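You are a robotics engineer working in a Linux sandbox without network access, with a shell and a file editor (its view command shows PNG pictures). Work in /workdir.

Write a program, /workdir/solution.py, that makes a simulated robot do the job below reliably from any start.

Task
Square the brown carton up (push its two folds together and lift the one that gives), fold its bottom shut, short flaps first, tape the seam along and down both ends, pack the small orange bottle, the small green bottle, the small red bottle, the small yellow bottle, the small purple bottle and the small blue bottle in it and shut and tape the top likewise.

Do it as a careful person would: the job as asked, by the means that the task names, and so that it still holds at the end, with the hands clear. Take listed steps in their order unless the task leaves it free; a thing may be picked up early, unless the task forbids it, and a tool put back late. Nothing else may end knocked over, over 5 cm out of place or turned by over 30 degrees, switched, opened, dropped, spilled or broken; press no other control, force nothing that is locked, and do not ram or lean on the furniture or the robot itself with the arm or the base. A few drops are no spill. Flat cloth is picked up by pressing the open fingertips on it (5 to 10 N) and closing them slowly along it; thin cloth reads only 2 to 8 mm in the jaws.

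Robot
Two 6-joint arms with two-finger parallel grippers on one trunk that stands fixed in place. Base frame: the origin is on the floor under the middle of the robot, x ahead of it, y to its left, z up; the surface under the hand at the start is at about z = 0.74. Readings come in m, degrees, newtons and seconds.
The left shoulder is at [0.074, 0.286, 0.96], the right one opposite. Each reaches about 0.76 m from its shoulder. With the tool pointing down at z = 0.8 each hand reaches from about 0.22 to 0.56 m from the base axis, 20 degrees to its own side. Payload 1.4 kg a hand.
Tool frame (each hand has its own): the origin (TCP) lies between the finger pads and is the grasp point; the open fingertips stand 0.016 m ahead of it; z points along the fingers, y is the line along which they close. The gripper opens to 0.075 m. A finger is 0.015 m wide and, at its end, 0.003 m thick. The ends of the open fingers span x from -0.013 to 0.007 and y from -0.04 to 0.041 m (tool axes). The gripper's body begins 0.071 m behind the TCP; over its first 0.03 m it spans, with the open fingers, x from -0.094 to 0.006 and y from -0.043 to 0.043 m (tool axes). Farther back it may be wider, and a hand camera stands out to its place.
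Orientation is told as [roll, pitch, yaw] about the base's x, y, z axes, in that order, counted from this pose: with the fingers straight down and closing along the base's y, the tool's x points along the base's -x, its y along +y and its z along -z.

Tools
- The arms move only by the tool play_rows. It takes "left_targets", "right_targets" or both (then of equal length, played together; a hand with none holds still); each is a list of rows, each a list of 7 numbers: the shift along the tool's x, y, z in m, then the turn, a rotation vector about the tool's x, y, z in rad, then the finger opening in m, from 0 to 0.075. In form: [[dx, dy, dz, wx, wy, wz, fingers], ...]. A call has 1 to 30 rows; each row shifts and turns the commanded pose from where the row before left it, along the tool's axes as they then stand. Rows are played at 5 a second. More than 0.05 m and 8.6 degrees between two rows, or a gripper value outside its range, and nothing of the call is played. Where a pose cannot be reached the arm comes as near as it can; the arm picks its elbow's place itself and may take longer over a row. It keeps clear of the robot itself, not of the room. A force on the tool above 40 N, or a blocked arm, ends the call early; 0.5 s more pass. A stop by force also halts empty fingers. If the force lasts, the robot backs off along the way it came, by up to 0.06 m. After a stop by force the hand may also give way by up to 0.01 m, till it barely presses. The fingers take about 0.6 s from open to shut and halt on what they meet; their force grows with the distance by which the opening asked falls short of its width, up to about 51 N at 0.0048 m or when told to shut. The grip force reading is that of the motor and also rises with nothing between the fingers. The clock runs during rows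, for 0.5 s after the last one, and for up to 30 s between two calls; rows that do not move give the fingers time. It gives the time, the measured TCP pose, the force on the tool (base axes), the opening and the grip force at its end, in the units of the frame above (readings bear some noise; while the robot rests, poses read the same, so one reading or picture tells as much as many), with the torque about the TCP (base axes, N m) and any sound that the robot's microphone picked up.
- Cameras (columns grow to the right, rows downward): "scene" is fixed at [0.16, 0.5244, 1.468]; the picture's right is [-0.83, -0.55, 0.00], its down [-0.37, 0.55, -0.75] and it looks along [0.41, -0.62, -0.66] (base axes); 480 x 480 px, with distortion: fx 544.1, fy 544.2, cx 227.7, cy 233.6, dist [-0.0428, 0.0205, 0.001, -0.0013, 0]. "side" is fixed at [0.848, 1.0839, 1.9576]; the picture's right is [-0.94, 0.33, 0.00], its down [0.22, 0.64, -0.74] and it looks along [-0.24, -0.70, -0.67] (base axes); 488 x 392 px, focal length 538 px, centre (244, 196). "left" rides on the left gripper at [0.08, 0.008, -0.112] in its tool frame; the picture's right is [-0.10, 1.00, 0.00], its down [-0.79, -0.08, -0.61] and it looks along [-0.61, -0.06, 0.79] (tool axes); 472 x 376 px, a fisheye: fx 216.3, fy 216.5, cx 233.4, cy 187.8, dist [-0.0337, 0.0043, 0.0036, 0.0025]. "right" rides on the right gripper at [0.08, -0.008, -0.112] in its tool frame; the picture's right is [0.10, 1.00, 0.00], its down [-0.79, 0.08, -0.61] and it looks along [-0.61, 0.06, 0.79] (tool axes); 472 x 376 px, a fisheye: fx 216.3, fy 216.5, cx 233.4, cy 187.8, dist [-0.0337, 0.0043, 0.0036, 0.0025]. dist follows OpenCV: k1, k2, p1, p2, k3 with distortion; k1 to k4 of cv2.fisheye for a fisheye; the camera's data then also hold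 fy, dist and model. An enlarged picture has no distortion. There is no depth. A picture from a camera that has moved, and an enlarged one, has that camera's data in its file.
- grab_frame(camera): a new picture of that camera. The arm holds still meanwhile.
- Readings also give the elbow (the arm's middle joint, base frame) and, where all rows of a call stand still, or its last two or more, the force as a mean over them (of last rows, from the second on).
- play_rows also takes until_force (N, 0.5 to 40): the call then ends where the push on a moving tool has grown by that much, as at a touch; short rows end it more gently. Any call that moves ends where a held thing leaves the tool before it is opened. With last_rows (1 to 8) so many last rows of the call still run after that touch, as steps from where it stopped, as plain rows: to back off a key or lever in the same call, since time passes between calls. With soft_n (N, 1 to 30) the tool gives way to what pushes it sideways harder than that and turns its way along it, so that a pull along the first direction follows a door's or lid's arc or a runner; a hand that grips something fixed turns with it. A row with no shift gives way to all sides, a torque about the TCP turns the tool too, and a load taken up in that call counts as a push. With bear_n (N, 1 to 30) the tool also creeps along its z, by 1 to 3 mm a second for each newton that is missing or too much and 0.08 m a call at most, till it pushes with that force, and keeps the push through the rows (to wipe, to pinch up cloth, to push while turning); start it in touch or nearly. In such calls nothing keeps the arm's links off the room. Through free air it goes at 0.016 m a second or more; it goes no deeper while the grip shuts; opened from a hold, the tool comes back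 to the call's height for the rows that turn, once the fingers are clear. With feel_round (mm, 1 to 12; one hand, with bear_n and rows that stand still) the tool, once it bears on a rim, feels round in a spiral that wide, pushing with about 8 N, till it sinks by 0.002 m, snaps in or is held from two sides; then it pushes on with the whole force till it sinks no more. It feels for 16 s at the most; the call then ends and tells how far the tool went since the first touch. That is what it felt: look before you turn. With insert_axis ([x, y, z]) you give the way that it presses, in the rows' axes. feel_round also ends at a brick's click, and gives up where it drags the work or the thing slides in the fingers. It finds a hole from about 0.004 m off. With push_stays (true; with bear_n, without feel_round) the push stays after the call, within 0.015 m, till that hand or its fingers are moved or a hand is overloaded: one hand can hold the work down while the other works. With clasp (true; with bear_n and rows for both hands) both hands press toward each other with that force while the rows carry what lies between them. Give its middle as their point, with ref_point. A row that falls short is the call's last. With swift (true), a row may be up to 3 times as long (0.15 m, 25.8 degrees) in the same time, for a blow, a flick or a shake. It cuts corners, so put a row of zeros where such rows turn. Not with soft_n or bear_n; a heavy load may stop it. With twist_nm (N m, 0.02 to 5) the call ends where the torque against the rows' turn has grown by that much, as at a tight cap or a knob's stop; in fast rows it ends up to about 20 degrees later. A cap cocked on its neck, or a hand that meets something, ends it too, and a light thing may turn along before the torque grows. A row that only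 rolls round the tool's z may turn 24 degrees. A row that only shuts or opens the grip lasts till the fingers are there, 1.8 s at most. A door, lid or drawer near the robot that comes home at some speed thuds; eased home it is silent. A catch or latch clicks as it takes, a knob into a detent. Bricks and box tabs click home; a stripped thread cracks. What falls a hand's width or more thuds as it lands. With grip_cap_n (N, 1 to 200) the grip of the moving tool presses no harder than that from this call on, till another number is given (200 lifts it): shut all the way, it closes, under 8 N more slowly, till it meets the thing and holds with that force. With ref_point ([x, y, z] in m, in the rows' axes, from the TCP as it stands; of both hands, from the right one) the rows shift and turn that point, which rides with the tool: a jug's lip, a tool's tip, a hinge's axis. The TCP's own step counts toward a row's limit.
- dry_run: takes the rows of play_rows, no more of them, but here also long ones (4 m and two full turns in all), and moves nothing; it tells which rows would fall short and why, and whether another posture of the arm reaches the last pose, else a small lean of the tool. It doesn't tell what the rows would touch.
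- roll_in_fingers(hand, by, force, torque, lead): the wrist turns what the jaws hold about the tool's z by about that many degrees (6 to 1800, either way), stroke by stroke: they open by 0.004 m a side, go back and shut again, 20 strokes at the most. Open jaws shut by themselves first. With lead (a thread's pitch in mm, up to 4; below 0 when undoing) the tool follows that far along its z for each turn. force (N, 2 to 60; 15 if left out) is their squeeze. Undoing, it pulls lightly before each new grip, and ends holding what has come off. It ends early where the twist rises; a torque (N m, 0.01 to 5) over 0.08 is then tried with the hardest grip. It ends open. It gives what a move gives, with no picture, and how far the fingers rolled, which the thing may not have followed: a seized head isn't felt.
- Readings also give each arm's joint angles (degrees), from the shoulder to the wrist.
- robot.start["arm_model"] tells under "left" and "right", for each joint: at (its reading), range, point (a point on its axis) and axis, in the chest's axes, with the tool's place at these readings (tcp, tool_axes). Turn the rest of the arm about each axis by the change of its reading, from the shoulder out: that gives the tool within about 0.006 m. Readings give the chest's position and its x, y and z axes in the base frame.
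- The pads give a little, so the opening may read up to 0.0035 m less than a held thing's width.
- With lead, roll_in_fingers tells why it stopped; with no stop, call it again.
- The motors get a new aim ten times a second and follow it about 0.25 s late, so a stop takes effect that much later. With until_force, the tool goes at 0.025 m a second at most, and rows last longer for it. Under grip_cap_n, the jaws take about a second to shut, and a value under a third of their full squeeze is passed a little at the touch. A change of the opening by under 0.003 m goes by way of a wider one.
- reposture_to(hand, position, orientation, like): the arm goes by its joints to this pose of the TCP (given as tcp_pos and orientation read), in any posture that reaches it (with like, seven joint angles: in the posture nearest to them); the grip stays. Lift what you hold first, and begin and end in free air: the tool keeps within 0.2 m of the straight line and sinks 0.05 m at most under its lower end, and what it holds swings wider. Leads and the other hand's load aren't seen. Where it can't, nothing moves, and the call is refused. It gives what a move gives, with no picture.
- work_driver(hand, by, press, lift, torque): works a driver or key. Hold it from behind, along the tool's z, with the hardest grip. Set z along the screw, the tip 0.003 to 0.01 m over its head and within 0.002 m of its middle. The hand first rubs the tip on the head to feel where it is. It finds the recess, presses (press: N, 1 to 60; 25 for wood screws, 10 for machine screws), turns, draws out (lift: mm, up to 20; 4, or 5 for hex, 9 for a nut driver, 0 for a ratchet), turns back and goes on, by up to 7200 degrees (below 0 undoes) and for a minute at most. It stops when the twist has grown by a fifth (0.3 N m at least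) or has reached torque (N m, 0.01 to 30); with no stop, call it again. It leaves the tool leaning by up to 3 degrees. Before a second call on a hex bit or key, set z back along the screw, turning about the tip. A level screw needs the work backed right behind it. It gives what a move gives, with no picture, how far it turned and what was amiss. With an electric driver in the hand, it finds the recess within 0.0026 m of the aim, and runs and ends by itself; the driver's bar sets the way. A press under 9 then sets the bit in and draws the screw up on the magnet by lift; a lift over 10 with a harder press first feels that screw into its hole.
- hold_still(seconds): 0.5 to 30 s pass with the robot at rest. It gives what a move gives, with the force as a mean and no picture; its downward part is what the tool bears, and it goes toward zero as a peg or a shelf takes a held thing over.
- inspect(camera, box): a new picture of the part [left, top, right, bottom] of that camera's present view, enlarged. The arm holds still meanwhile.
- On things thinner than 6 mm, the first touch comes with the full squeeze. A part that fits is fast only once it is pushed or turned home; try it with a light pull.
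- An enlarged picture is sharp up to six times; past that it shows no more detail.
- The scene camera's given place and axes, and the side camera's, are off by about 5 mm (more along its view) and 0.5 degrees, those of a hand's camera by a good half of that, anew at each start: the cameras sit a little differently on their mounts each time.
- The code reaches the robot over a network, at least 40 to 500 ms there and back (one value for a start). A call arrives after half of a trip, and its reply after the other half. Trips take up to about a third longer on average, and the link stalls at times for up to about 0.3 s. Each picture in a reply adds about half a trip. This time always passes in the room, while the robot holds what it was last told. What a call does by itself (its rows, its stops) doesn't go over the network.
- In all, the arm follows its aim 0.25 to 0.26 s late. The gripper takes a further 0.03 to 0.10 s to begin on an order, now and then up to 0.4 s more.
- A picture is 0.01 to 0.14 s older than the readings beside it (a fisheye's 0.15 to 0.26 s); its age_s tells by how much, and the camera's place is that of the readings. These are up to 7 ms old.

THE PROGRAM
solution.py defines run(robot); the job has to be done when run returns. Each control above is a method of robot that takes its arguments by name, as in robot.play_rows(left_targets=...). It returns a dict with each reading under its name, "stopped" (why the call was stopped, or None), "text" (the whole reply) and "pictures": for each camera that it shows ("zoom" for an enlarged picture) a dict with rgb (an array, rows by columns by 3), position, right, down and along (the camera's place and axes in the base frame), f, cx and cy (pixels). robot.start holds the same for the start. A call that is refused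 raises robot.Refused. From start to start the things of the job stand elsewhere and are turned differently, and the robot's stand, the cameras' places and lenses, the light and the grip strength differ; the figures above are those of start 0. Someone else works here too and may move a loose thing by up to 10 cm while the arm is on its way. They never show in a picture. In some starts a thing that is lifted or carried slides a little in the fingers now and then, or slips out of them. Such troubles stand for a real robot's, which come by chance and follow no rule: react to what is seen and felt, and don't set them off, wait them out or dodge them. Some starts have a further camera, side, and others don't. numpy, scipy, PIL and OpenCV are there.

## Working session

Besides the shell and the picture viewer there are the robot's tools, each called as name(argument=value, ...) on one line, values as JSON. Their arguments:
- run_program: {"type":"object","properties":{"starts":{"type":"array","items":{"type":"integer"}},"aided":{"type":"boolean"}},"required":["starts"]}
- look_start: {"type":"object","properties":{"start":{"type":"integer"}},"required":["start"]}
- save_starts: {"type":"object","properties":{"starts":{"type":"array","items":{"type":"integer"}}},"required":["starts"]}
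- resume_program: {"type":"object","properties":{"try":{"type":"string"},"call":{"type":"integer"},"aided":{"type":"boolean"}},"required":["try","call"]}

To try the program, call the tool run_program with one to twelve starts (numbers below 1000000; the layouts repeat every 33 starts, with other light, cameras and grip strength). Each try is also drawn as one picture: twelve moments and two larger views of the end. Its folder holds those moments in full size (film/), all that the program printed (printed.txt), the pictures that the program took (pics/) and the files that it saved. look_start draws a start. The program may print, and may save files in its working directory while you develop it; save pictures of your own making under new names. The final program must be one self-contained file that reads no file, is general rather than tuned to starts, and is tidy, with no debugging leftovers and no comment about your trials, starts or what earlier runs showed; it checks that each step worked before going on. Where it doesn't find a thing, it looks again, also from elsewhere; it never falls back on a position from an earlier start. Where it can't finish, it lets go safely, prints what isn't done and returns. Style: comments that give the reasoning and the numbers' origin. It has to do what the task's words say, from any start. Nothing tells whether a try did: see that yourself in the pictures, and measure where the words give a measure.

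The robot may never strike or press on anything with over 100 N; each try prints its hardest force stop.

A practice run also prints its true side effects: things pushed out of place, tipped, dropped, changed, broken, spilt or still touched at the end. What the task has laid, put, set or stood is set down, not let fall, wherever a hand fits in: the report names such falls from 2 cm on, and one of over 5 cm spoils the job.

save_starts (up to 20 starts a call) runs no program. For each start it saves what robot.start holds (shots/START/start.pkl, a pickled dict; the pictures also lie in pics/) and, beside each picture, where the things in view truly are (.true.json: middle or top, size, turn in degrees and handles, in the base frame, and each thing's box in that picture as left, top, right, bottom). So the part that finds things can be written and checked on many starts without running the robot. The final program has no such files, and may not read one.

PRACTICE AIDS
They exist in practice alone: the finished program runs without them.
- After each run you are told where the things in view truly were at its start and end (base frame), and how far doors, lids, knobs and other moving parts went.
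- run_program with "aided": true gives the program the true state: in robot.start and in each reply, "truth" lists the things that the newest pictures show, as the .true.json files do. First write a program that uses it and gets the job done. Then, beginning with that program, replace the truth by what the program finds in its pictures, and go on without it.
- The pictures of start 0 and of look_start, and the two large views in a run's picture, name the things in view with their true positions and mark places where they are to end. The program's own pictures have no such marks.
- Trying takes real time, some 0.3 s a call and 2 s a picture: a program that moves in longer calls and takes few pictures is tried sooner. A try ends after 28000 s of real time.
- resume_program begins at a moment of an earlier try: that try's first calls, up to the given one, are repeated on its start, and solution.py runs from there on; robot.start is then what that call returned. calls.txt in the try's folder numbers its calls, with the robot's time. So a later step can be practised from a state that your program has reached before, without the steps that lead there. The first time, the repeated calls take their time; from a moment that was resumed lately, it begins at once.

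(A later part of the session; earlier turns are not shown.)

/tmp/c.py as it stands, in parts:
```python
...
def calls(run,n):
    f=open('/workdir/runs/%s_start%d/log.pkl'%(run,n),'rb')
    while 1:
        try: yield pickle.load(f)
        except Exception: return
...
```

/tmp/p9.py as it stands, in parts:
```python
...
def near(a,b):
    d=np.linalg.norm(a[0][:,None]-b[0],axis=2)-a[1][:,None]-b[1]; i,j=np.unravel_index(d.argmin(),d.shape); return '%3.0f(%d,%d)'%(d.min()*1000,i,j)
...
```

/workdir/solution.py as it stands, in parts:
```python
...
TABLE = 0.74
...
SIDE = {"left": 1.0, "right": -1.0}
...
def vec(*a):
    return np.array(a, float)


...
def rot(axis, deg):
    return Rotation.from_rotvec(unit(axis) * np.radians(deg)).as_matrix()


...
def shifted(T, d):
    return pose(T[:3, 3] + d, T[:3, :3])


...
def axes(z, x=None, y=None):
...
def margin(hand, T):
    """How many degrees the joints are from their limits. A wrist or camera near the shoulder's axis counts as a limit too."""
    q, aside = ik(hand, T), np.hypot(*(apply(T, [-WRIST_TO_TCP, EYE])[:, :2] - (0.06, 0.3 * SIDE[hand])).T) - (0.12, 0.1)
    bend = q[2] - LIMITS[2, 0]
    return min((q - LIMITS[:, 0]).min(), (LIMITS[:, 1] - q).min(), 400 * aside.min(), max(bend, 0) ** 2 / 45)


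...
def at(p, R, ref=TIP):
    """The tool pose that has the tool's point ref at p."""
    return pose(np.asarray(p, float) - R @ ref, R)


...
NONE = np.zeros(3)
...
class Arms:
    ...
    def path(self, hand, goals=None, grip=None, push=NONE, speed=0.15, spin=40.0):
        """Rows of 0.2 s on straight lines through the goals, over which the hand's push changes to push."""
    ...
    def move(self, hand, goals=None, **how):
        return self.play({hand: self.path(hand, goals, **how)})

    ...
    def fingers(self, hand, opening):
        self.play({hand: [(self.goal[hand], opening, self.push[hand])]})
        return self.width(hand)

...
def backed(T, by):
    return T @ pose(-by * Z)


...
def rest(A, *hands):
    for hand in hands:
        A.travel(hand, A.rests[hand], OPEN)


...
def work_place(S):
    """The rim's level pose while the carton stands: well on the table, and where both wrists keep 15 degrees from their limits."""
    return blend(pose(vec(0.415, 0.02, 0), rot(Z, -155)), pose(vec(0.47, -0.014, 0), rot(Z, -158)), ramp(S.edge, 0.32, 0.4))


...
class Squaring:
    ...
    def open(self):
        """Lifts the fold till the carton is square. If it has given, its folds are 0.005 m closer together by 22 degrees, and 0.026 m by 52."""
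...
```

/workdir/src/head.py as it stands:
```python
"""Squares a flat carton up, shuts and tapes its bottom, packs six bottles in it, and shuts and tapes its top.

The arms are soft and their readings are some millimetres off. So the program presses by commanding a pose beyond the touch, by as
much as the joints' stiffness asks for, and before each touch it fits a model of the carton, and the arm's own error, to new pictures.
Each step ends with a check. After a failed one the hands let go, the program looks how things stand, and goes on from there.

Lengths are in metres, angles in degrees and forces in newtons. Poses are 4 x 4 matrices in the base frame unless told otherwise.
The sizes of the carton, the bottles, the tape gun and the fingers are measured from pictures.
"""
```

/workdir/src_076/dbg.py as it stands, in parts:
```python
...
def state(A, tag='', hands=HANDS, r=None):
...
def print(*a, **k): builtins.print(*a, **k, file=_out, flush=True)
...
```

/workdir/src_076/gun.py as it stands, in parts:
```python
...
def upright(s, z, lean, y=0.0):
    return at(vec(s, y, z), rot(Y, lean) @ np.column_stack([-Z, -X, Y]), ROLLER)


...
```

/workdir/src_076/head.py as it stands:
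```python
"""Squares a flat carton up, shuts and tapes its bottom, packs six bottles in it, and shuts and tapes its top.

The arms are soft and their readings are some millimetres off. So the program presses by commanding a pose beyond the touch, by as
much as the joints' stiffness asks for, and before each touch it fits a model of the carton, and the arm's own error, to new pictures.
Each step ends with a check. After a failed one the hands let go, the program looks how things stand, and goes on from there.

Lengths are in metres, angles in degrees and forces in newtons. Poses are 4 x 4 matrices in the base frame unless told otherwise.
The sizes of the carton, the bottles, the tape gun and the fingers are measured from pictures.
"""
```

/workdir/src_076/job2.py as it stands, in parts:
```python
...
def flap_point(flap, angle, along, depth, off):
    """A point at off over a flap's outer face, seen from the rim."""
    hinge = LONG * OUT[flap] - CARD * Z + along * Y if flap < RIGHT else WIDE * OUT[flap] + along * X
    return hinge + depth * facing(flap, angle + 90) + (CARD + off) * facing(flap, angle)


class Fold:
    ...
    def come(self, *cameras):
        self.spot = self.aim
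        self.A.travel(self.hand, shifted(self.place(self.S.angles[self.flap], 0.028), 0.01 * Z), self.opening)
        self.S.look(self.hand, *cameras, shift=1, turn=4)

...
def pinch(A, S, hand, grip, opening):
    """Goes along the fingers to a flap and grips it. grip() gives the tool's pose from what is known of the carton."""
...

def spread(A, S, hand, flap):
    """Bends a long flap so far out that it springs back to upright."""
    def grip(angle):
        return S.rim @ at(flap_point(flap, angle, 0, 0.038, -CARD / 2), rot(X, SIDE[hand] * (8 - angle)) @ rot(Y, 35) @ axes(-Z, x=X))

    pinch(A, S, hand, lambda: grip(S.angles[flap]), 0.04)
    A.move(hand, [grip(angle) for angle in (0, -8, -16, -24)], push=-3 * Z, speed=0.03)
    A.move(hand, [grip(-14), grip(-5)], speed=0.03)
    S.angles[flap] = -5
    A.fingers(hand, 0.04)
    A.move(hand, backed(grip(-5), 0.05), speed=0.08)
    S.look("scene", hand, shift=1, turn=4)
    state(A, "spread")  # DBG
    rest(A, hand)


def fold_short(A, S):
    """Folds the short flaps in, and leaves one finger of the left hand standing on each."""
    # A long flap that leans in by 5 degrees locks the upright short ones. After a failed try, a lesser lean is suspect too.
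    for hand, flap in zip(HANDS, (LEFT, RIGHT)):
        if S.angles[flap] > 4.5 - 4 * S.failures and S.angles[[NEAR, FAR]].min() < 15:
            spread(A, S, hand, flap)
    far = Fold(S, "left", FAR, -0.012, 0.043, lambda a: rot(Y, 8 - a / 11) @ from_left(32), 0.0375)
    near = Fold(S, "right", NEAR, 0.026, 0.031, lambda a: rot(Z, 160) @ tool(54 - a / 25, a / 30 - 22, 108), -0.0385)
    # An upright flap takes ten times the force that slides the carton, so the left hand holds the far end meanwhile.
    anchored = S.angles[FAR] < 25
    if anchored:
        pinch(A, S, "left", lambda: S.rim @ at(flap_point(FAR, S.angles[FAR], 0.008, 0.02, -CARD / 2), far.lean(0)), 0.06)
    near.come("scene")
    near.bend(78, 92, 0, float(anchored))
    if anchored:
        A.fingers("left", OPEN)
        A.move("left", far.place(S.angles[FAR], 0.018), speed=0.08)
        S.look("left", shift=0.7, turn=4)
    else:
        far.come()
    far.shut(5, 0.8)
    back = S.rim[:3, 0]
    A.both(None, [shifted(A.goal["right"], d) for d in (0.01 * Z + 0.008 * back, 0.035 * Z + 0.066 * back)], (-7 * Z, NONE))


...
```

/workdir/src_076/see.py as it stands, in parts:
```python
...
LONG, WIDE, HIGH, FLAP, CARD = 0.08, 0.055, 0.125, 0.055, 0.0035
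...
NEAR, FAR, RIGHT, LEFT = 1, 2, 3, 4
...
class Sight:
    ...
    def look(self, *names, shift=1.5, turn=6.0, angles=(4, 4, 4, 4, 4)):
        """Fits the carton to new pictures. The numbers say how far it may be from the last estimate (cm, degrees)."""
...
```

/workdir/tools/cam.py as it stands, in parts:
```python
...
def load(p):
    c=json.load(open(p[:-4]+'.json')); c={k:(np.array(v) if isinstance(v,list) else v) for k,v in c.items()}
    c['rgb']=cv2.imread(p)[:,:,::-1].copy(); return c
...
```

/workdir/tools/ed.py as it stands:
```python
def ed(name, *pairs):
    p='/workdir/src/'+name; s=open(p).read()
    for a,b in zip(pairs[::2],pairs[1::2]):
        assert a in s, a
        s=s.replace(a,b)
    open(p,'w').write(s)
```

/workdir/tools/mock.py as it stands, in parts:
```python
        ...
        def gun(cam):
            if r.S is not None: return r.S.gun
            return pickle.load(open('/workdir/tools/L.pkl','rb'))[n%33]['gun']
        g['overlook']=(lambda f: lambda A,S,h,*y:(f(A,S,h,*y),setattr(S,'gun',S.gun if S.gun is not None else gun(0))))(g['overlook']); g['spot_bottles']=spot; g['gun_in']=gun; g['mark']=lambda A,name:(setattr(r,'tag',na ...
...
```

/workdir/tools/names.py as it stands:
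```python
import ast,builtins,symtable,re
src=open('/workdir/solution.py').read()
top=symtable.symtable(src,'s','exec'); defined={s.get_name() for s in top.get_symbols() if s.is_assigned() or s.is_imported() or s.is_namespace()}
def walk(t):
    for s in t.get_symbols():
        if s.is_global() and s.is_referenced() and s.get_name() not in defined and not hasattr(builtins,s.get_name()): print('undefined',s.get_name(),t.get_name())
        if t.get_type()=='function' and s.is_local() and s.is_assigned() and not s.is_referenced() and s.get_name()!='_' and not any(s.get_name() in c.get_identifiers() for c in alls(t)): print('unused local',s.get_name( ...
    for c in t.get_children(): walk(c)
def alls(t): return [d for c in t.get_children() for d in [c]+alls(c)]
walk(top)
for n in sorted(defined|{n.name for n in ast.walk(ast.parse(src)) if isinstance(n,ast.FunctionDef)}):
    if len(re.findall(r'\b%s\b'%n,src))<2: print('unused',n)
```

```bash
cd /workdir; grep -n "CREASE" src/base.py src/see.py src/head.py; grep -n -B2 -A1 "SHORT_CREASE," src/*.py; P=runs/076_start2120/pics; python3 tools/mont.py v/f2120.png 4 400 $P/205_right.png $P/208_right.png $P/211_right.png $P/214_right.png $P/217_right.png $P/226_scene.png $P/198_left.png $P/185_scene.png; ls -d runs/06[0-7]* | tail -14; f=$(ls runs/06[0-7]*/out.txt | tail -1); grep -h "^fold\|^sunk\|^ready\|^==\|^right down\|^held" $f | cut -c1-220 | head -70
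```

```text
src/see.py:6:SHORT_CREASE, LONG_CREASE = 0.19, 0.27
src/see.py-4-LONG, WIDE, HIGH, FLAP, CARD = 0.08, 0.055, 0.125, 0.055, 0.0035
src/see.py-5-# The moments (N m) at which a flap's crease yields, from the push that folds it. Let go, a flap springs back by nearly half.
src/see.py:6:SHORT_CREASE, LONG_CREASE = 0.19, 0.27
src/see.py-7-# The upper flaps of the standing carton, by their place in Sight.angles, and the way that each one's wall faces.
runs/065_start2076
runs/065_start2077
runs/066_start2023
runs/066_start2048
runs/066_start2053
runs/066_start2062
runs/066_start2065
runs/066_start2066
runs/066_start2069
runs/066_start2074
runs/066_start2075
runs/066_start2078
runs/066_start3003
runs/066_start3008
== 0survey @1 t=1
== 1square_up @25 t=33
== 1raised @306 t=488
== 2shut @519 t=751
ready 1 #572 | l e(1 -1 1; -0 0 -0) F(-1.1 0.5 -0.2) w2.6 | r e(-1 -0 -2; -0 -0 0) F(-1.5 -0.3 -0.4) w74.9 | C [0.397, 0.069, 0.859] y-153 t90 bB-8 W90 lB7
fold 26 26 [25. 30.] #575 | l e(-3 -2 0; -0 1 -0) F(1.6 4.3 -0.3) w2.6 | r e(-1 -2 -2; -0 0 0) F(-5.2 -2.7 3.9) w74.9 | C [0.396, 0.068, 0.859] y-152 t90 bB-8 W90 lB7 rB28
fold 54 56 [24. 29.] #577 | l e(-2 -2 0; -0 1 0) F(0.7 2.8 -0.5) w2.6 | r e(-2 0 -3; -0 0 1) F(-3.4 -2.1 4.3) w74.9 | C [0.396, 0.067, 0.859] y-152 t90 bB-8 W90 lB7 rB57
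fold 84 101 [24. 28.] #579 | l e(-1 -2 1; -0 1 0) F(-1.3 1.3 0.7) w2.6 | r e(-4 -0 -9; -1 1 1) F(-2.8 -0.9 4.3) w74.9 | C [0.396, 0.067, 0.859] y-152 t90 bB-8 W90 lB7 rB97
ready 2 #586 | l e(-2 -0 -1; 0 0 -0) F(1.2 -0.2 -0.5) w74.9 | r e(-3 0 -11; -0 2 1) F(-0.2 -1.1 3.2) w74.9 | C [0.395, 0.068, 0.858] y-151 t90 bB-8 W90 rB99
fold 30 14 [-12.  42.] #590 | l e(1 6 -0; 1 -0 0) F(4.6 1.5 2.9) w74.9 | r e(-2 0 -9; -0 2 1) F(-3.1 -3.0 2.7) w74.9 | C [0.386, 0.063, 0.858] y-150 t90 bB-8 W93 lB15 rB97
fold 42 45 [-19.  38.] #593 | l e(-2 2 -6; 0 0 -0) F(5.5 1.6 1.8) w74.9 | r e(-1 1 -9; -0 2 1) F(-2.9 -2.1 2.5) w74.9 | C [0.386, 0.063, 0.858] y-149 t90 bB-8 W93 lB50 rB97
fold 73 69 [-16.  36.] #596 | l e(4 4 -2; 1 -1 1) F(1.5 0.5 4.2) w74.9 | r e(-2 1 -10; -0 2 1) F(-1.1 -1.2 2.6) w74.9 | C [0.386, 0.063, 0.858] y-149 t90 bB-8 W93 lB71 rB97
fold 95 95 [-16.  35.] #599 | l e(3 6 -0; 1 -1 1) F(1.1 0.8 4.5) w74.9 | r e(-2 1 -10; -0 2 1) F(-1.3 -1.4 2.9) w74.9 | C [0.386, 0.063, 0.858] y-149 t90 bB-8 W93 lB93 rB97
sunk 2 #602 | l e(2 5 -2; 1 -1 1) F(0.3 0.0 6.0) w74.9 | C [0.386, 0.063, 0.858] y-150 t90 bB-8 W92 lB96 rB96
ready 3 #608 | l e(2 5 -3; 1 -0 1) F(-0.3 0.2 6.1) w74.9 | r e(-2 -0 -1; 0 1 -0) F(1.5 0.1 0.5) w0.0 | C [0.386, 0.063, 0.858] y-150 t90 bB-8 W92 lB97 rB97
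fold 19 25 [15. 40.] #613 | l e(3 -1 -3; -0 -1 0) F(-0.2 2.8 4.5) w74.9 | r e(-5 5 -6; -1 0 1) F(2.1 -0.8 2.3) w0.0 | C [0.386, 0.062, 0.858] y-150 t90 bB30 W92 lB98 rB97
fold 51 59 [14. 36.] #616 | l e(3 -0 -3; -0 -0 0) F(0.3 1.8 6.3) w74.9 | r e(-0 -3 -10; -2 -1 0) F(2.5 -1.0 4.8) w0.0 | C [0.386, 0.062, 0.858] y-150 t90 bB60 W92 lB98 rB97
fold 87 84 [17. 35.] #621 | l e(-1 -1 3; -1 -0 -0) F(0.1 -0.2 -1.5) w74.9 | r e(-1 -2 1; -1 -0 0) F(-2.8 0.6 4.5) w0.0 | C [0.384, 0.066, 0.858] y-150 t90 bB85 W91 lB89 rB89
fold 93 90 [18. 35.] #623 | l e(-1 -1 4; -1 -0 -0) F(0.3 -0.4 -1.3) w74.9 | r e(-1 -4 2; -1 -0 -0) F(0.4 -1.1 9.0) w0.0 | C [0.384, 0.066, 0.858] y-150 t90 bB90 W91 lB90 rB90
right down #624 | l e(-1 -1 4; -1 -0 -0) F(0.2 0.0 -0.6) w74.9 | r e(-1 -4 1; -1 0 0) F(0.6 -0.8 12.1) w0.0 | C [0.384, 0.066, 0.858] y-150 t90 bB90 W91 lB90 rB90
ready 4 #627 | l e(0 0 -1; 0 0 0) F(-1.5 1.4 -1.2) w0.0 | r e(-1 -4 1; -1 0 0) F(-0.2 -2.1 14.0) w0.0 | C [0.384, 0.066, 0.858] y-150 t90 bB90 W91 lB90 rB90
fold 25 24 [43. 40.] #631 | l e(-1 2 -2; 0 0 -0) F(-2.1 6.0 3.6) w0.0 | r e(-2 -2 1; -0 0 0) F(2.8 -3.8 14.1) w0.0 | C [0.384, 0.066, 0.858] y-150 t90 bB90 W91 fB25 lB90 rB90
fold 52 53 [42. 36.] #634 | l e(0 5 -4; 1 1 0) F(-1.3 3.4 5.2) w0.0 | r e(-1 -3 0; -1 0 0) F(0.6 -2.3 13.3) w0.0 | C [0.384, 0.066, 0.858] y-150 t90 bB90 W91 fB54 lB90 rB90
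fold 81 77 [41. 34.] #637 | l e(0 7 -1; 1 1 0) F(-0.4 1.8 6.4) w0.0 | r e(-1 -4 1; -1 0 0) F(1.1 0.9 14.2) w0.0 | C [0.384, 0.066, 0.858] y-150 t90 bB90 W91 fB82 lB90 rB90
fold 93 84 [41. 33.] #640 | l e(0 6 5; 1 -0 0) F(-1.5 1.5 10.6) w0.0 | r e(-1 -4 0; -1 0 0) F(0.9 -0.8 14.5) w0.0 | C [0.384, 0.066, 0.858] y-150 t90 bB90 W91 fB90 lB90 rB90
fold 93 84 [41. 33.] #643 | l e(1 5 5; 1 -0 0) F(-1.9 0.9 12.2) w0.0 | r e(-1 -4 1; -0 0 0) F(1.2 -0.9 15.3) w0.0 | C [0.384, 0.066, 0.858] y-150 t90 bB90 W91 fB90 lB90 rB90
ready 3 #661 | l e(3 2 5; 1 -1 0) F(-1.1 1.4 11.1) w0.0 | r e(1 0 -1; -0 -0 -0) F(2.4 1.3 -0.4) w73.9 | C [0.385, 0.063, 0.858] y-150 t90 bB42 W91 fB90 lB90 rB90
fold 73 72 [-58.  26.] #666 | l e(3 3 5; 1 -1 -0) F(-0.1 2.1 10.6) w0.0 | r e(1 -8 -7; -2 -1 -0) F(0.1 -0.1 5.0) w73.9 | C [0.385, 0.063, 0.858] y-150 t90 bB78 W91 fB90 lB90 rB90
fold 93 82 [-59.  26.] #669 | l e(3 3 5; 1 -1 -0) F(-0.8 1.7 12.2) w0.0 | r e(1 -6 4; -1 -2 0) F(1.8 -2.3 13.7) w73.9 | C [0.385, 0.064, 0.858] y-150 t90 bB86 W91 fB90 lB90 rB90
fold 93 82 [-60.  26.] #672 | l e(3 3 5; 1 -1 -0) F(-1.8 0.8 12.7) w0.0 | r e(1 -5 3; -1 -2 1) F(0.4 -1.4 11.3) w73.9 | C [0.385, 0.064, 0.858] y-149 t90 bB86 W91 fB90 lB90 rB90
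held #676 | l e(-2 3 1; -0 0 -1) F(-0.1 -0.7 -0.4) w0.0 | r e(0 -4 3; -1 -1 1) F(0.2 -0.5 12.9) w73.9 | C [0.385, 0.065, 0.858] y-149 t90 bB87 W91 fB90 lB90 rB90[ WARN:0@0.024] global loadsave.cpp:275 findDecoder imread_('runs/076_start2120/pics/208_right.png'): can't open/read file: check file path/integrity
[ WARN:0@0.024] global loadsave.cpp:275 findDecoder imread_('runs/076_start2120/pics/211_right.png'): can't open/read file: check file path/integrity
[ WARN:0@0.024] global loadsave.cpp:275 findDecoder imread_('runs/076_start2120/pics/214_right.png'): can't open/read file: check file path/integrity
[ WARN:0@0.024] global loadsave.cpp:275 findDecoder imread_('runs/076_start2120/pics/217_right.png'): can't open/read file: check file path/integrity
[ WARN:0@0.024] global loadsave.cpp:275 findDecoder imread_('runs/076_start2120/pics/226_scene.png'): can't open/read file: check file path/integrity
[ WARN:0@0.024] global loadsave.cpp:275 findDecoder imread_('runs/076_start2120/pics/198_left.png'): can't open/read file: check file path/integrity
[ WARN:0@0.024] global loadsave.cpp:275 findDecoder imread_('runs/076_start2120/pics/185_scene.png'): can't open/read file: check file path/integrity
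```

View /workdir/v/f2120.png

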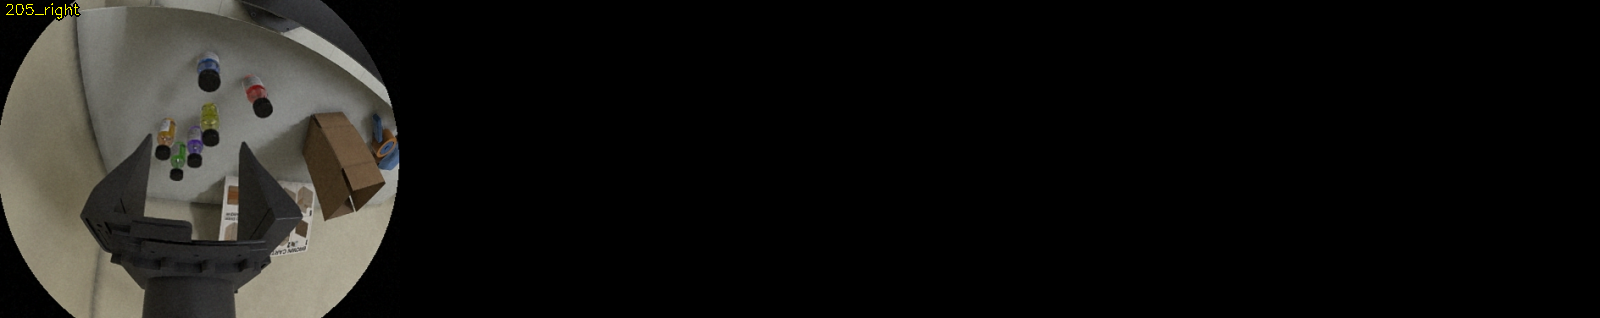

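```bash
cd /workdir; grep -n "def \|^class " src/base.py | sed -n 25,80p; sed -n '/def path/,/def follow/p' src/base.py
```

```text
186:def tool(back, left, yaw):
191:def bearing(hand, p):
195:def reaching(hand, p, lean, turn=0.0):
205:def room(balls, solids):
214:def apart(a, b):
218:def at(p, R, ref=TIP):
223:def project(cam, P):
252:def jacobian(hand, q, ref=TIP):
260:def strides(a, b):
264:def threaded(first, last, lack, most):
268:    def clear(q):
271:    def grow(tree, aim):
290:class Trouble(Exception):
294:class Arms:
297:    def __init__(self, robot):
310:    def rebase(self, *hands):
316:    def anchor(self, hand):
324:    def reading(self, hand):
327:    def read(self, hand):
330:    def correct(self, hand, off):
335:    def tip(self, hand):
338:    def miss(self, hand):
341:    def width(self, hand):
344:    def force(self, hand):
347:    def command(self, hand, T, push, most=17.0):
362:    def parted(self, aims, least):
381:    def rows(self, steps, least):
396:    def eased(self, hand, path):
403:    def play(self, paths, twist=17.0):
445:    def path(self, hand, goals=None, grip=None, push=NONE, speed=0.15, spin=40.0):
456:    def freedom(self, hand, opening):
463:        def free(T):
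469:    def travel(self, hand, G, grip=None):
479:        def way(via):
483:        def lack(q):
488:        def cost(via, bound):
496:        def exits(T):
514:    def move(self, hand, goals=None, **how):
517:    def both(self, left, right, pushes=(NONE, NONE), grips=(None, None), **how):
520:    def follow(self, paths, *steered, normal=NONE):
527:    def fingers(self, hand, opening):
531:    def ease_off(self, *hands):
537:    def carry(self, hand, balls=np.zeros((0, 4)), point=TIP, weight=0.0, middle=NONE):
541:    def behind(self, hand):
544:    def learn(self, hand):
552:    def settle(self, hand, within=0.002):
    def path(self, hand, goals=None, grip=None, push=NONE, speed=0.15, spin=40.0):
        """Rows of 0.2 s on straight lines through the goals, over which the hand's push changes to push."""
        T, poses, F = self.goal[hand], [], pose(self.point[hand])
        for G in [T] if goals is None else [goals] if isinstance(goals, np.ndarray) else goals:
            d, a = gap(T, G)
            n = 1 + int(max(d / (0.2 * speed), a / (0.2 * spin), 0 if poses else np.linalg.norm(push - self.push[hand]) / 3))
            poses += [blend(T @ F, G @ F, (i + 1) / n) @ inv(F) for i in range(n)]
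            T = G
        pushes = np.linspace(self.push[hand], push, len(poses) + 1)[1:]
        return [(T, self.grip[hand] if grip is None else grip, f) for T, f in zip(poses, pushes)]

    def freedom(self, hand, opening):
        """A function that tells how far a pose is from the things, from the other arm and from the joints' limits."""
        other = HANDS[hand == "left"]
        # A hand that presses is commanded well beyond its true place, and the robot guards the commanded place too.
        arm = [np.concatenate(both) for both in zip(*(body(other, T[other], self.grip[other], self.held[other]) for T in (self.goal, self.cmd)))]
        things = self.things()

        def free(T):
            balls = body(hand, T, opening, self.held[hand])
            return vec(room(balls, things), room(balls, FIXED), apart(balls, arm) - 0.01, margin(hand, T) / 250)

        return free

    def travel(self, hand, G, grip=None):
        """Goes to G through free air, by a short detour that keeps clear of the things and the other arm."""
        if hand in self.stale:
            self.anchor(hand)
        S, self.trim[hand] = self.goal[hand], NONE
        self.grip[hand] = min(self.grip[hand], OPEN if grip is None else grip)
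        free = self.freedom(hand, self.grip[hand])
        ends, chance = [(T, free(T) - 0.003) for T in (S, G)], np.random.default_rng(0)
        first, last = ik(hand, S), ik(hand, G)

        def way(via):
            stops = [first, *via, last]
            return [q for a, b in zip(stops, stops[1:]) for q in strides(a, b)] or [last]

        def lack(q):
            # Close to the two ends no more room is asked for than they have themselves.
            T = fk(hand, q)
            return (np.min([f + 0.25 * gap(T, E)[0] for E, f in ends], axis=0).clip(max=0.025) - free(T)).max()

        def cost(via, bound):
            length, worst = np.linalg.norm(np.diff([first, *via, last], axis=0) / STRIDE, axis=1).sum(), 0.0
            for q in sorted(way(via), key=lambda q: chance.random()):
                worst = max(worst, lack(q))
                if length + 5000 * worst > bound:
                    break
            return length + 5000 * worst, worst, via

        def exits(T):
            ways = [ik(hand, shifted(T, d)) for d in (NONE, -0.06 * T[:3, 2], 0.06 * Z, 0.13 * Z, 0.1 * Z - 0.06 * T[:3, 2])]
            return [(q, q - vec(outward, 0, 0, 0, 0, 0)) for outward in (0, 25, 50) for q in ways]

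        best = (1e9,)
        for via in [p + q[::-1] for p in exits(S) for q in exits(G)]:
            best = min(best, cost(np.array(via), best[0]), key=lambda c: c[0])
        for n in range(600):
            if best[1] < n * 1e-5:
                break
            via = best[2] + chance.normal(size=6) * STRIDE * chance.choice((0.5, 1.5, 4)) * chance.choice(2, (4, 1))
            best = min(best, cost(via, best[0]), key=lambda c: c[0])
        via = best[1] > 0.008 and threaded(first, last, lack, min(best[1] - 0.002, 0.018)) or best[2]
        if best[1] > 0.004: print("   tight travel", hand, round(best[1] * 1000), round(max(map(lack, way(via))) * 1000), len(way(via)), [(f * 1000).round() for _, f in ends])  # DBG
        rows = [(fk(hand, q), self.grip[hand], NONE) for q in way(via)]
        self.play({hand: rows if grip is None else self.eased(hand, rows) + [(G, grip, NONE)]})
        self.learn(hand)

    def move(self, hand, goals=None, **how):
        return self.play({hand: self.path(hand, goals, **how)})

    def both(self, left, right, pushes=(NONE, NONE), grips=(None, None), **how):
        return self.play({h: self.path(h, G, g, f, **how) for h, G, g, f in zip(HANDS, (left, right), grips, pushes)})

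    def follow(self, paths, *steered, normal=NONE):
```

```bash
cd /workdir; grep -n "self.moved" src/see.py; cat > /tmp/e.py <<'E'
import sys; sys.path.insert(0,'/workdir/tools')
from ed import ed
ed('job2.py', '''def spread(A, S, hand, flap):
    """Bends a long flap so far out that it springs back to upright."""
    def grip(angle):
        return S.rim @ at(flap_point(flap, angle, 0, 0.038, -CARD / 2), rot(X, SIDE[hand] * (8 - angle)) @ rot(Y, 35) @ axes(-Z, x=X))

    pinch(A, S, hand, lambda: grip(S.angles[flap]), 0.04)
    A.move(hand, [grip(angle) for angle in (0, -8, -16, -24)], push=-3 * Z, speed=0.03)
    A.move(hand, [grip(-14), grip(-5)], speed=0.03)
    S.angles[flap] = -5
    A.fingers(hand, 0.04)
    A.move(hand, backed(grip(-5), 0.05), speed=0.08)
    S.look("scene", hand, shift=1, turn=4)
    state(A, "spread")  # DBG
    rest(A, hand)
''', '''def flex(A, S, hand, flap, *ends):
    """Grips a long flap, bends it to each of the angles ends in turn, and lets it go upright."""
    def grip(angle):
        return S.rim @ at(flap_point(flap, angle, 0.02, 0.03, -CARD / 2), rot(X, SIDE[hand] * (4 - angle)) @ rot(Y, 35) @ axes(-Z, x=X))

    def swing(end, push):
        A.move(hand, [grip(angle) for angle in np.linspace(S.angles[flap], end, 9)], push=push, speed=0.05, spin=30)
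        S.angles[flap] = end
        state(A, "swung %d" % end)  # DBG

    pinch(A, S, hand, lambda: grip(S.angles[flap]), 0.04)
    A.move(hand, push=-3 * Z)
    for end in ends:
        swing(end, -3 * Z)
    swing(-5, NONE)
    A.fingers(hand, 0.04)
    A.move(hand, backed(grip(-5), 0.05), speed=0.08)
    S.look("scene", hand, shift=1, turn=4)
    state(A, "spread")  # DBG
''', '''            spread(A, S, hand, flap)
''', '''            flex(A, S, hand, flap, -24)
            rest(A, hand)
''', '''    near.come("scene")
''', '''    # The push that breaks a long flap's fresh crease tips the empty carton. Once that flap has been bent far out, it takes about half.
    if anchored and not S.packed and S.failures % 2 == 0:
        A.move("left", push=-5 * Z)
        flex(A, S, "right", RIGHT, -80, 10)
        A.move("left")
    near.come("scene")
''')
E
python3 /tmp/e.py; cd tools; ./dev 3; cd ..; cat > /tmp/m.py <<'E'
import sys; sys.path.insert(0,'/workdir')
from solution import *
class S: pass
for e in (0.25,0.4):
    S.edge=e
    for d in (NONE, vec(-0.02,0.02,0), vec(0.02,-0.02,0), vec(-0.02,-0.02,0)):
      rim=shifted(work_place(S), d+(TABLE+HIGH+FLAP)*Z)
      for lean in (20,35,45):
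        print(e, d[:2], lean, [round(margin('right', rim @ at(flap_point(RIGHT, a, 0.02, 0.03, -CARD / 2), rot(X, -(4 - a)) @ rot(Y, lean) @ axes(-Z, x=X)))) for a in (15,0,-20,-40,-60,-70,-80,-90,-100)])
E
python3 /tmp/m.py
```

```text
269:        self.bottles, self.fallen, self.moved, self.packed, self.taken = {}, {}, [], {}, {}
0.25 [0. 0.] 20 [24, 29, 36, 41, 23, 14, 4, -41, -58]
0.25 [0. 0.] 35 [50, 54, 61, 47, 29, 21, 16, -6, -33]
0.25 [0. 0.] 45 [67, 64, 58, 52, 36, 30, 20, -6, -26]
0.25 [-0.02  0.02] 20 [22, 30, 38, 45, 24, 15, 6, -24, -53]
0.25 [-0.02  0.02] 35 [48, 54, 63, 50, 31, 24, 19, -7, -32]
0.25 [-0.02  0.02] 45 [64, 63, 56, 49, 39, 34, 16, -8, -28]
0.25 [ 0.02 -0.02] 20 [24, 28, 33, 36, 23, 13, 4, -119, -61]
0.25 [ 0.02 -0.02] 35 [51, 54, 59, 45, 26, 19, 13, -5, -34]
0.25 [ 0.02 -0.02] 45 [68, 65, 61, 49, 33, 27, 23, -3, -25]
0.25 [-0.02 -0.02] 20 [27, 32, 37, 42, 23, 13, 4, -70, -70]
0.25 [-0.02 -0.02] 35 [51, 55, 62, 46, 27, 19, 13, -12, -42]
0.25 [-0.02 -0.02] 45 [61, 57, 52, 47, 33, 27, 18, -11, -33]
0.4 [0. 0.] 20 [21, 25, 30, 33, 23, 13, 4, -58, -60]
0.4 [0. 0.] 35 [50, 53, 58, 45, 27, 19, 14, -1, -29]
0.4 [0. 0.] 45 [68, 70, 66, 49, 33, 27, 24, 0, -20]
0.4 [-0.02  0.02] 20 [21, 27, 33, 39, 23, 14, 4, -33, -52]
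0.4 [-0.02  0.02] 35 [49, 53, 60, 48, 29, 21, 16, -2, -28]
0.4 [-0.02  0.02] 45 [67, 68, 63, 52, 36, 30, 22, -2, -22]
0.4 [ 0.02 -0.02] 20 [21, 23, 25, 26, 22, 13, 2, -127, -133]
0.4 [ 0.02 -0.02] 35 [50, 52, 55, 44, 25, 17, 11, 0, -29]
0.4 [ 0.02 -0.02] 45 [68, 69, 66, 47, 31, 25, 21, 3, -19]
0.4 [-0.02 -0.02] 20 [26, 29, 32, 34, 22, 13, 4, -104, -118]
0.4 [-0.02 -0.02] 35 [52, 54, 59, 44, 25, 17, 11, -7, -38]
0.4 [-0.02 -0.02] 45 [65, 63, 60, 48, 31, 25, 21, -4, -27]
```

resume_program(try="075_start4051", call=174, aided=true)

```text
start 4051: the program ran to its end; ended at 760 s after 306 calls; force stops 0; side effects: none; picture: runs/077_start4051/film.png
truly, at the start (base frame, m): brown carton middle [0.483, 0.126, 0.742], turned -89.0 degrees; small orange bottle middle [0.469, -0.107, 0.793], turned -135.0 degrees; brown carton inside top [0.426, 0.125, 0.798], turned -89.0 degrees; small green bottle middle [0.634, -0.321, 0.793], turned 89.0 degrees; small red bottle middle [0.723, -0.037, 0.793], turned -106.0 degrees; small yellow bottle middle [0.461, -0.271, 0.793], turned 67.0 degrees; small purple bottle middle [0.641, -0.149, 0.793], turned 122.0 degrees; small blue bottle middle [0.589, -0.253, 0.793], turned 19.0 degrees; brown carton left bottom flap middle [0.396, 0.15, 0.748], turned to 0.0 degrees (shut 90.0, open 0.0); brown carton front bottom flap middle [0.392, 0.125, 0.742], turned to 0.0 degrees (shut 90.0, open 0.0); brown carton back bottom flap middle [0.393, 0.015, 0.749], turned to 0.0 degrees (shut 90.0, open 0.0); brown carton right bottom flap middle [0.397, -0.01, 0.744], turned to -0.0 degrees (shut 90.0, open 0.0); brown carton left wall middle [0.483, 0.151, 0.748], turned to 2.0 degrees (shut 90.0,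 open 0.0); brown carton back wall middle [0.484, 0.016, 0.749], turned to 178.0 degrees (shut 90.0, open 0.0); brown carton left top flap middle [0.569, 0.152, 0.748], turned to 0.0 degrees (shut 90.0, open 0.0); brown carton front top flap middle [0.574, 0.127, 0.742], turned to 0.0 degrees (shut 90.0, open 0.0)
truly, at the end (base frame, m): brown carton middle [0.44, 0.047, 0.858], turned -161.0 degrees; small orange bottle middle [0.531, -0.312, 0.793], turned -149.0 degrees; brown carton inside top [0.459, -0.007, 0.915], turned -161.0 degrees; small green bottle middle [0.483, -0.406, 0.793], turned 98.0 degrees; small red bottle middle [0.585, -0.318, 0.793], turned -160.0 degrees; small yellow bottle middle [0.454, -0.324, 0.793], turned 60.0 degrees; small purple bottle middle [0.562, -0.379, 0.793], turned 98.0 degrees; small blue bottle middle [0.57, -0.254, 0.793], turned 16.0 degrees; brown carton right bottom flap middle [0.408, -0.025, 0.917], turned to 89.8 degrees (shut 90.0, open 0.0); brown carton right wall middle [0.381, -0.034, 0.858], turned to 89.5 degrees (shut 90.0, open 0.0); brown carton back bottom flap middle [0.468, -0.034, 0.921], turned to 90.2 degrees (shut 90.0, open 0.0); brown carton front bottom flap middle [0.449, 0.02, 0.921], turned to 90.2 degrees (shut 90.0, open 0.0); brown carton left wall middle [0.536, 0.02, 0.858], turned to 89.5 degrees (shut 90.0, open 0.0); brown carton left bottom flap middle [0.509, 0.011, 0.917], turned to 89.8 degrees (shut 90.0, open 0.0); brown carton back wall middle [0.477, -0.061, 0.858], turned to 90.5 degrees (shut 90.0, open 0.0); brown carton left top flap middle [0.536, 0.02, 0.772], turned to 0.0 degrees (shut 90.0, open 0.0)
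truly, parts that move: brown carton left bottom flap turns from 90 (shut) to 0 (open) degrees: 0 at the start, 0 to 100 on the way, 89.8 at the end; brown carton front bottom flap turns from 90 (shut) to 0 (open) degrees: 0 at the start, -15.5 to 90.4 on the way, 90.2 at the end; brown carton back bottom flap turns from 90 (shut) to 0 (open) degrees: 0 at the start, -83.4 to 90.4 on the way, 90.2 at the end; brown carton right bottom flap turns from 90 (shut) to 0 (open) degrees: -0 at the start, -0.5 to 102.9 on the way, 89.8 at the end; brown carton left wall turns from 90 (shut) to 0 (open) degrees: 2 at the start, 2 to 135 on the way, 89.5 at the end; brown carton back wall turns from 90 (shut) to 0 (open) degrees: 178 at the start, 45 to 178 on the way, 90.5 at the end; brown carton left top flap turns from 90 (shut) to 0 (open) degrees: 0 at the start, 0 to 0 on the way, 0 at the end; brown carton front top flap turns from 90 (shut) to 0 (open) degrees: 0 at the start, -0.1 to 1.5 on the way, 1.5 at the end
```

```bash
cd /workdir; grep -h "^fold\|^sunk\|^ready\|Trouble\|GAVE\|CRASH\|^!!\|^swung\|^spread\|^pinched\|^held\|^==\|tight" runs/077_start4051*/out.txt | cut -c1-200
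```

```text
== 2shut @176 t=318
pinched #258 | l e(1 -1 -2; -0 0 -0) F(-1.7 1.3 -0.4) w2.7 | C [0.451, 0.047, 0.859] y-161 t90 bB-6 W89 fB-3 lB8
pinched #273 | r e(1 0 -1; -0 -0 0) F(-3.1 -1.5 0.3) w2.7 | C [0.451, 0.048, 0.858] y-162 t90 bB-9 W89 fB-3 lB8
swung -80 #277 | l e(0 -1 -4; 0 0 -0) F(-0.5 0.0 6.6) w2.7 | r e(1 -2 0; -0 -0 -0) F(2.1 1.3 4.1) w2.7 | C [0.451, 0.047, 0.858] y-161 t90 bB-83 W88 fB-3 lB8
swung 10 #279 | l e(0 -0 -4; -0 0 -0) F(-0.7 2.1 6.7) w2.7 | r e(1 -2 -0; 1 1 -0) F(-1.3 -4.4 1.6) w2.7 | C [0.45, 0.049, 0.859] y-162 t90 bB4 W90 fB-3 lB8
swung -5 #281 | l e(0 -0 -4; -0 1 -0) F(-0.4 0.2 7.1) w2.7 | r e(1 -1 -0; -0 -0 -0) F(1.2 0.4 2.2) w2.7 | C [0.45, 0.049, 0.859] y-162 t90 bB-8 W89 fB-3 lB8
spread #287 | l e(-0 -0 -4; -0 1 -0) F(-0.5 -0.1 6.2) w2.7 | r e(1 -1 -0; -0 0 0) F(0.4 1.3 0.4) w39.5 | C [0.45, 0.049, 0.858] y-162 t90 bB-12 W89 fB-3 lB8
ready 1 #293 | l e(-0 -1 -2; -0 1 -0) F(-0.9 0.5 0.7) w2.7 | r e(1 -1 1; -1 -0 -0) F(-0.7 -1.3 0.3) w74.5 | C [0.45, 0.048, 0.858] y-162 t90 bB-12 W89 fB-3 lB8
fold 28 24 [26. 30.] #296 | l e(-2 -3 -3; -0 1 -0) F(0.9 2.0 -0.1) w2.7 | r e(-1 -0 -1; -0 0 -0) F(-5.3 -2.7 3.7) w74.5 | C [0.45, 0.048, 0.858] y-162 t90 bB-12 W89 fB-3 lB8 rB29
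fold 52 58 [26. 27.] #298 | l e(-1 -3 -3; -0 1 -0) F(-0.2 1.5 2.0) w2.7 | r e(-2 -1 -4; -1 0 0) F(-3.4 -1.3 5.3) w74.9 | C [0.45, 0.048, 0.858] y-162 t90 bB-12 W89 fB-3 lB8 rB60
fold 86 104 [25. 27.] #300 | l e(-0 -1 -2; -0 1 -0) F(2.0 0.9 2.2) w2.7 | r e(-4 -2 -10; -1 1 0) F(-2.7 -0.4 4.5) w74.9 | C [0.45, 0.048, 0.858] y-162 t90 bB-12 W89 fB-3 lB8 rB100
ready 2 #306 | l e(-1 0 2; -0 -0 0) F(1.9 -1.1 0.0) w74.9 | r e(-5 -2 -11; -1 2 0) F(-3.6 -1.1 4.2) w74.9 | C [0.45, 0.048, 0.858] y-162 t90 bB-12 W89 fB-3 rB103
fold 31 15 [-17.  36.] #310 | l e(-0 6 -4; 1 1 -0) F(4.7 1.3 2.4) w74.9 | r e(-2 -0 -9; -0 1 0) F(-3.0 -2.4 2.8) w74.5 | C [0.44, 0.045, 0.858] y-160 t90 bB-12 W92 fB-3 lB12 rB99
fold 43 41 [-16.  35.] #313 | l e(-1 3 -4; 1 0 -1) F(5.2 0.8 4.2) w74.9 | r e(-2 -0 -9; -0 1 0) F(-3.9 -2.2 1.9) w74.5 | C [0.44, 0.045, 0.858] y-160 t90 bB-12 W92 fB-3 lB42 rB99
fold 69 70 [-17.  34.] #316 | l e(3 5 -3; 1 -1 -0) F(1.6 -0.1 5.0) w74.9 | r e(-2 -0 -10; -0 1 0) F(-3.4 -1.5 2.9) w74.9 | C [0.44, 0.045, 0.858] y-160 t90 bB-12 W92 fB-3 lB67 rB99
fold 95 93 [-19.  33.] #319 | l e(4 7 -0; 1 -1 0) F(0.3 1.0 4.4) w74.9 | r e(-2 -0 -10; -0 2 0) F(-3.0 -2.2 3.6) w74.9 | C [0.44, 0.045, 0.858] y-160 t90 bB-12 W92 fB-3 lB89 rB99
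ready 2 #330 | l e(2 -0 2; -0 -0 0) F(-0.8 0.1 -0.4) w74.9 | r e(-2 -0 -10; -0 2 0) F(-2.1 -1.5 3.5) w74.9 | C [0.441, 0.045, 0.858] y-160 t90 bB-12 W92 fB-3 lB46 rB99
fold 75 77 [-15.  41.] #335 | l e(-1 1 -3; 1 -0 -0) F(0.6 0.2 2.4) w74.9 | r e(-2 0 -10; -0 2 0) F(-0.3 -0.7 2.7) w74.9 | C [0.441, 0.045, 0.858] y-160 t90 bB-12 W92 fB-3 lB74 rB99
fold 95 94 [-16.  41.] #338 | l e(2 4 -1; 1 -1 1) F(-0.1 0.3 3.3) w74.9 | r e(-2 -0 -10; -0 2 0) F(-0.7 -1.1 3.3) w74.9 | C [0.441, 0.045, 0.858] y-160 t90 bB-12 W92 fB-3 lB91 rB99
sunk -0 #341 | l e(0 4 -6; 1 -0 0) F(0.2 0.7 5.2) w74.9 | C [0.441, 0.045, 0.858] y-161 t90 bB-12 W91 fB-3 lB99 rB99
ready 3 #346 | l e(0 3 -7; 1 -0 0) F(-0.1 0.2 5.3) w74.9 | r e(0 0 -0; 0 -0 0) F(1.5 -0.3 0.0) w0.0 | C [0.441, 0.045, 0.858] y-161 t90 bB-12 W91 fB-3 lB100 rB100
fold 15 24 [17. 37.] #350 | l e(-0 -5 -4; -1 -0 -0) F(0.1 2.5 4.2) w74.9 | r e(-7 3 -9; -1 2 1) F(0.3 -3.2 0.1) w0.0 | C [0.441, 0.045, 0.858] y-161 t90 bB29 W90 fB-4 lB98 rB97
fold 51 51 [16. 33.] #353 | l e(0 -4 -5; -1 -0 -0) F(0.0 1.3 4.4) w74.9 | r e(-1 -4 -9; -2 1 -1) F(1.4 -2.5 5.9) w0.0 | C [0.44, 0.045, 0.858] y-161 t90 bB54 W90 fB-4 lB98 rB97
fold 79 82 [18. 32.] #358 | l e(-2 -2 3; -0 -0 -1) F(0.3 0.0 -0.7) w74.9 | r e(-2 -3 -2; -1 1 -0) F(-1.7 -0.5 5.1) w0.0 | C [0.44, 0.047, 0.858] y-161 t90 bB84 W90 fB-4 lB89 rB89
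fold 93 90 [19. 33.] #360 | l e(-2 -2 4; -0 -0 -1) F(-1.1 -0.3 -1.8) w74.9 | r e(-2 -3 1; -1 1 -1) F(-0.5 -1.9 9.0) w0.0 | C [0.44, 0.047, 0.858] y-161 t90 bB90 W90 fB-4 lB90 rB90
ready 4 #364 | l e(-0 1 1; -0 -0 -0) F(-1.0 0.6 0.0) w0.0 | r e(-2 -3 -0; -1 1 -1) F(0.6 -1.3 14.7) w0.0 | C [0.44, 0.047, 0.858] y-161 t90 bB90 W90 fB-4 lB90 rB90
fold 23 19 [41. 40.] #367 | l e(-2 0 -2; 0 1 -0) F(-3.2 4.8 3.7) w0.0 | r e(-3 -1 0; 0 1 -1) F(1.8 -5.0 13.5) w0.0 | C [0.439, 0.048, 0.858] y-161 t90 bB90 W90 fB22 lB90 rB90
fold 47 49 [40. 35.] #369 | l e(1 5 -5; 1 1 0) F(-1.6 3.8 5.5) w0.0 | r e(-3 -2 -0; -0 1 -1) F(-0.3 -2.6 13.9) w0.0 | C [0.439, 0.048, 0.858] y-161 t90 bB90 W90 fB49 lB90 rB90
fold 77 75 [39. 33.] #371 | l e(1 7 -3; 2 0 1) F(0.0 2.6 5.4) w0.0 | r e(-2 -2 -0; -0 1 -1) F(0.4 -1.0 14.9) w0.0 | C [0.439, 0.048, 0.858] y-161 t90 bB90 W90 fB80 lB90 rB90
fold 93 86 [38. 31.] #374 | l e(1 6 4; 1 -0 1) F(-1.5 1.5 10.1) w0.0 | r e(-2 -2 -0; -0 1 -1) F(1.5 -2.7 13.1) w0.0 | C [0.439, 0.048, 0.858] y-161 t90 bB90 W90 fB90 lB90 rB90
ready 3 #389 | l e(2 3 4; 1 -1 1) F(-0.2 1.6 10.3) w0.0 | r e(1 -1 -0; -0 -0 -0) F(0.7 0.3 0.3) w74.5 | C [0.44, 0.046, 0.858] y-161 t90 bB53 W90 fB90 lB90 rB90
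fold 79 74 [-58.  27.] #394 | l e(3 3 4; 1 -1 0) F(-0.3 1.1 10.1) w0.0 | r e(-1 -10 -3; -2 0 -1) F(0.7 -0.2 5.4) w74.5 | C [0.44, 0.045, 0.858] y-161 t90 bB82 W90 fB90 lB90 rB90
fold 93 84 [-58.  27.] #397 | l e(3 3 4; 1 -1 0) F(-0.1 1.2 9.2) w0.0 | r e(-1 -5 4; -1 -1 -0) F(2.0 -0.4 10.9) w74.5 | C [0.44, 0.045, 0.858] y-161 t90 bB88 W90 fB90 lB90 rB90
fold 93 84 [-59.  27.] #400 | l e(3 3 4; 1 -1 0) F(-0.3 1.3 10.0) w0.0 | r e(-0 -4 3; -1 -1 -0) F(1.2 -1.7 12.1) w74.5 | C [0.44, 0.045, 0.858] y-161 t90 bB87 W90 fB90 lB90 rB90
held #404 | l e(0 1 -2; 0 0 -0) F(-0.3 -0.1 -0.5) w0.0 | r e(-1 -5 2; -1 -1 0) F(0.3 -1.4 12.1) w74.5 | C [0.44, 0.046, 0.858] y-161 t90 bB88 W90 fB90 lB90 rB90
== 3next @480 t=760
```

```bash
cd /workdir; cat > /tmp/e.py <<'E'
import sys; sys.path.insert(0,'/workdir/tools')
from ed import ed
ed('job2.py', '''not S.packed and S.failures % 2 == 0:''', '''not S.crease_broken:''', '''RIGHT, -80, 10)
''', '''RIGHT, -80, 13)
        S.crease_broken = True
''')
ed('see.py', '''self.packed, self.taken = {}, {}, [], {}, {}
''', '''self.packed, self.taken = {}, {}, [], {}, {}
        self.crease_broken = False
''')
E
python3 /tmp/e.py; cd tools; ./final; cd ..; python3 tools/names.py | grep -v unused; grep -n "crease_broken\|spread(\|DBG\|MOCK\|state(" solution.py; cp solution.py final_078.py; rm -rf src_078; cp -r src src_078
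python3 - <<'E'
import pickle,glob,os,time
f=open(glob.glob('/workdir/runs/077_start4051*/log.pkl')[0],'rb'); w=[]
try:
    while 1: w.append(pickle.load(f)['wall'])
except Exception as e: pass
print(len(w), (w[-1]-w[0])/60 if w else None)
for r in ('068','076'):
    ds=sorted(glob.glob('/workdir/runs/%s_*'%r)); t0=min(os.path.getmtime(d+'/solution.py') for d in ds)
    print(r,[(round((os.path.getmtime(d+'/pics/001_scene.png')-t0)/60), round((max(map(os.path.getmtime,glob.glob(d+'/pics/*')))-t0)/60), len(open(d+'/calls.txt').readlines())) for d in ds])
E
uptime
```

```text
2245 lines 159
828:        self.crease_broken = False
1784:    if anchored and not S.crease_broken:
1787:        S.crease_broken = True
306 14.322351666291555
068 [(-29968146, -29968146, 282), (-29968146, -29968146, 921), (-29968146, -29968146, 828), (-29968146, -29968146, 822), (-29968146, -29968146, 941), (-29968146, -29968146, 934), (-29968146, -29968146, 799), (-29968146, -29968146, 999), (-29968146, -29968146, 837), (-29968146, -29968146, 954), (-29968146, -29968146, 888), (-29968146, -29968146, 852)]
076 [(-29968338, -29968338, 909), (-29968338, -29968338, 610), (-29968338, -29968338, 1100), (-29968338, -29968338, 639), (-29968338, -29968338, 850), (-29968338, -29968338, 777), (-29968338, -29968338, 732), (-29968338, -29968338, 716), (-29968338, -29968338, 637), (-29968338, -29968338, 1214), (-29968338, -29968338, 773), (-29968338, -29968338, 737)]
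 09:37:51 up 22:27,  0 users,  load average: 0.05, 0.07, 0.08/workdir/tools/./final:8: SyntaxWarning: invalid escape sequence '\.'
  assert not re.search('MOCK|TRUTH|DBG|robot\.n\b',t)
python3.13: No module named pyflakes
```

```bash
cd /workdir; python3 - <<'E'
import pickle,glob,os
for r in ('065','066','075'):
    o=[]
    for p in sorted(glob.glob('/workdir/runs/%s_*/log.pkl'%r)):
        f=open(p,'rb'); w=[]
        try:
            while 1: l=pickle.load(f); w.append(l['wall'])
        except Exception as e: pass
        if w: o.append((w[0],w[-1],len(w)))
    if o: t0=min(a for a,_,_ in o); print(r,[(round((a-t0)/60),round((b-t0)/60),n) for a,b,n in o])
E
for r in 068 076; do for d in runs/${r}_*; do tail -1 $d/calls.txt | cut -d' ' -f2; done | xargs; done
```

```text
065 [(1, 23, 483), (0, 42, 854), (0, 44, 876), (1, 47, 808), (1, 52, 928), (0, 53, 889), (0, 45, 832), (1, 50, 1081), (1, 43, 883), (1, 44, 865), (1, 46, 979), (1, 45, 915)]
066 [(0, 42, 804), (1, 41, 866), (0, 43, 892), (0, 39, 799), (1, 40, 854), (1, 61, 1315), (1, 55, 1092), (0, 39, 841), (1, 54, 1056), (1, 43, 854), (0, 51, 948), (1, 41, 946)]
075 [(0, 6, 205), (0, 6, 179), (0, 9, 245), (1, 12, 322), (1, 6, 174), (0, 6, 190)]
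426.4 1347.8 1220.0 1459.9 1654.5 1649.0 1478.8 1969.7 1252.8 1397.0 1300.1 1518.8
1504.5 1175.6 1795.4 1146.7 1427.3 1335.9 1200.9 1126.4 1100.0 2012.6 1359.2 1228.8
```

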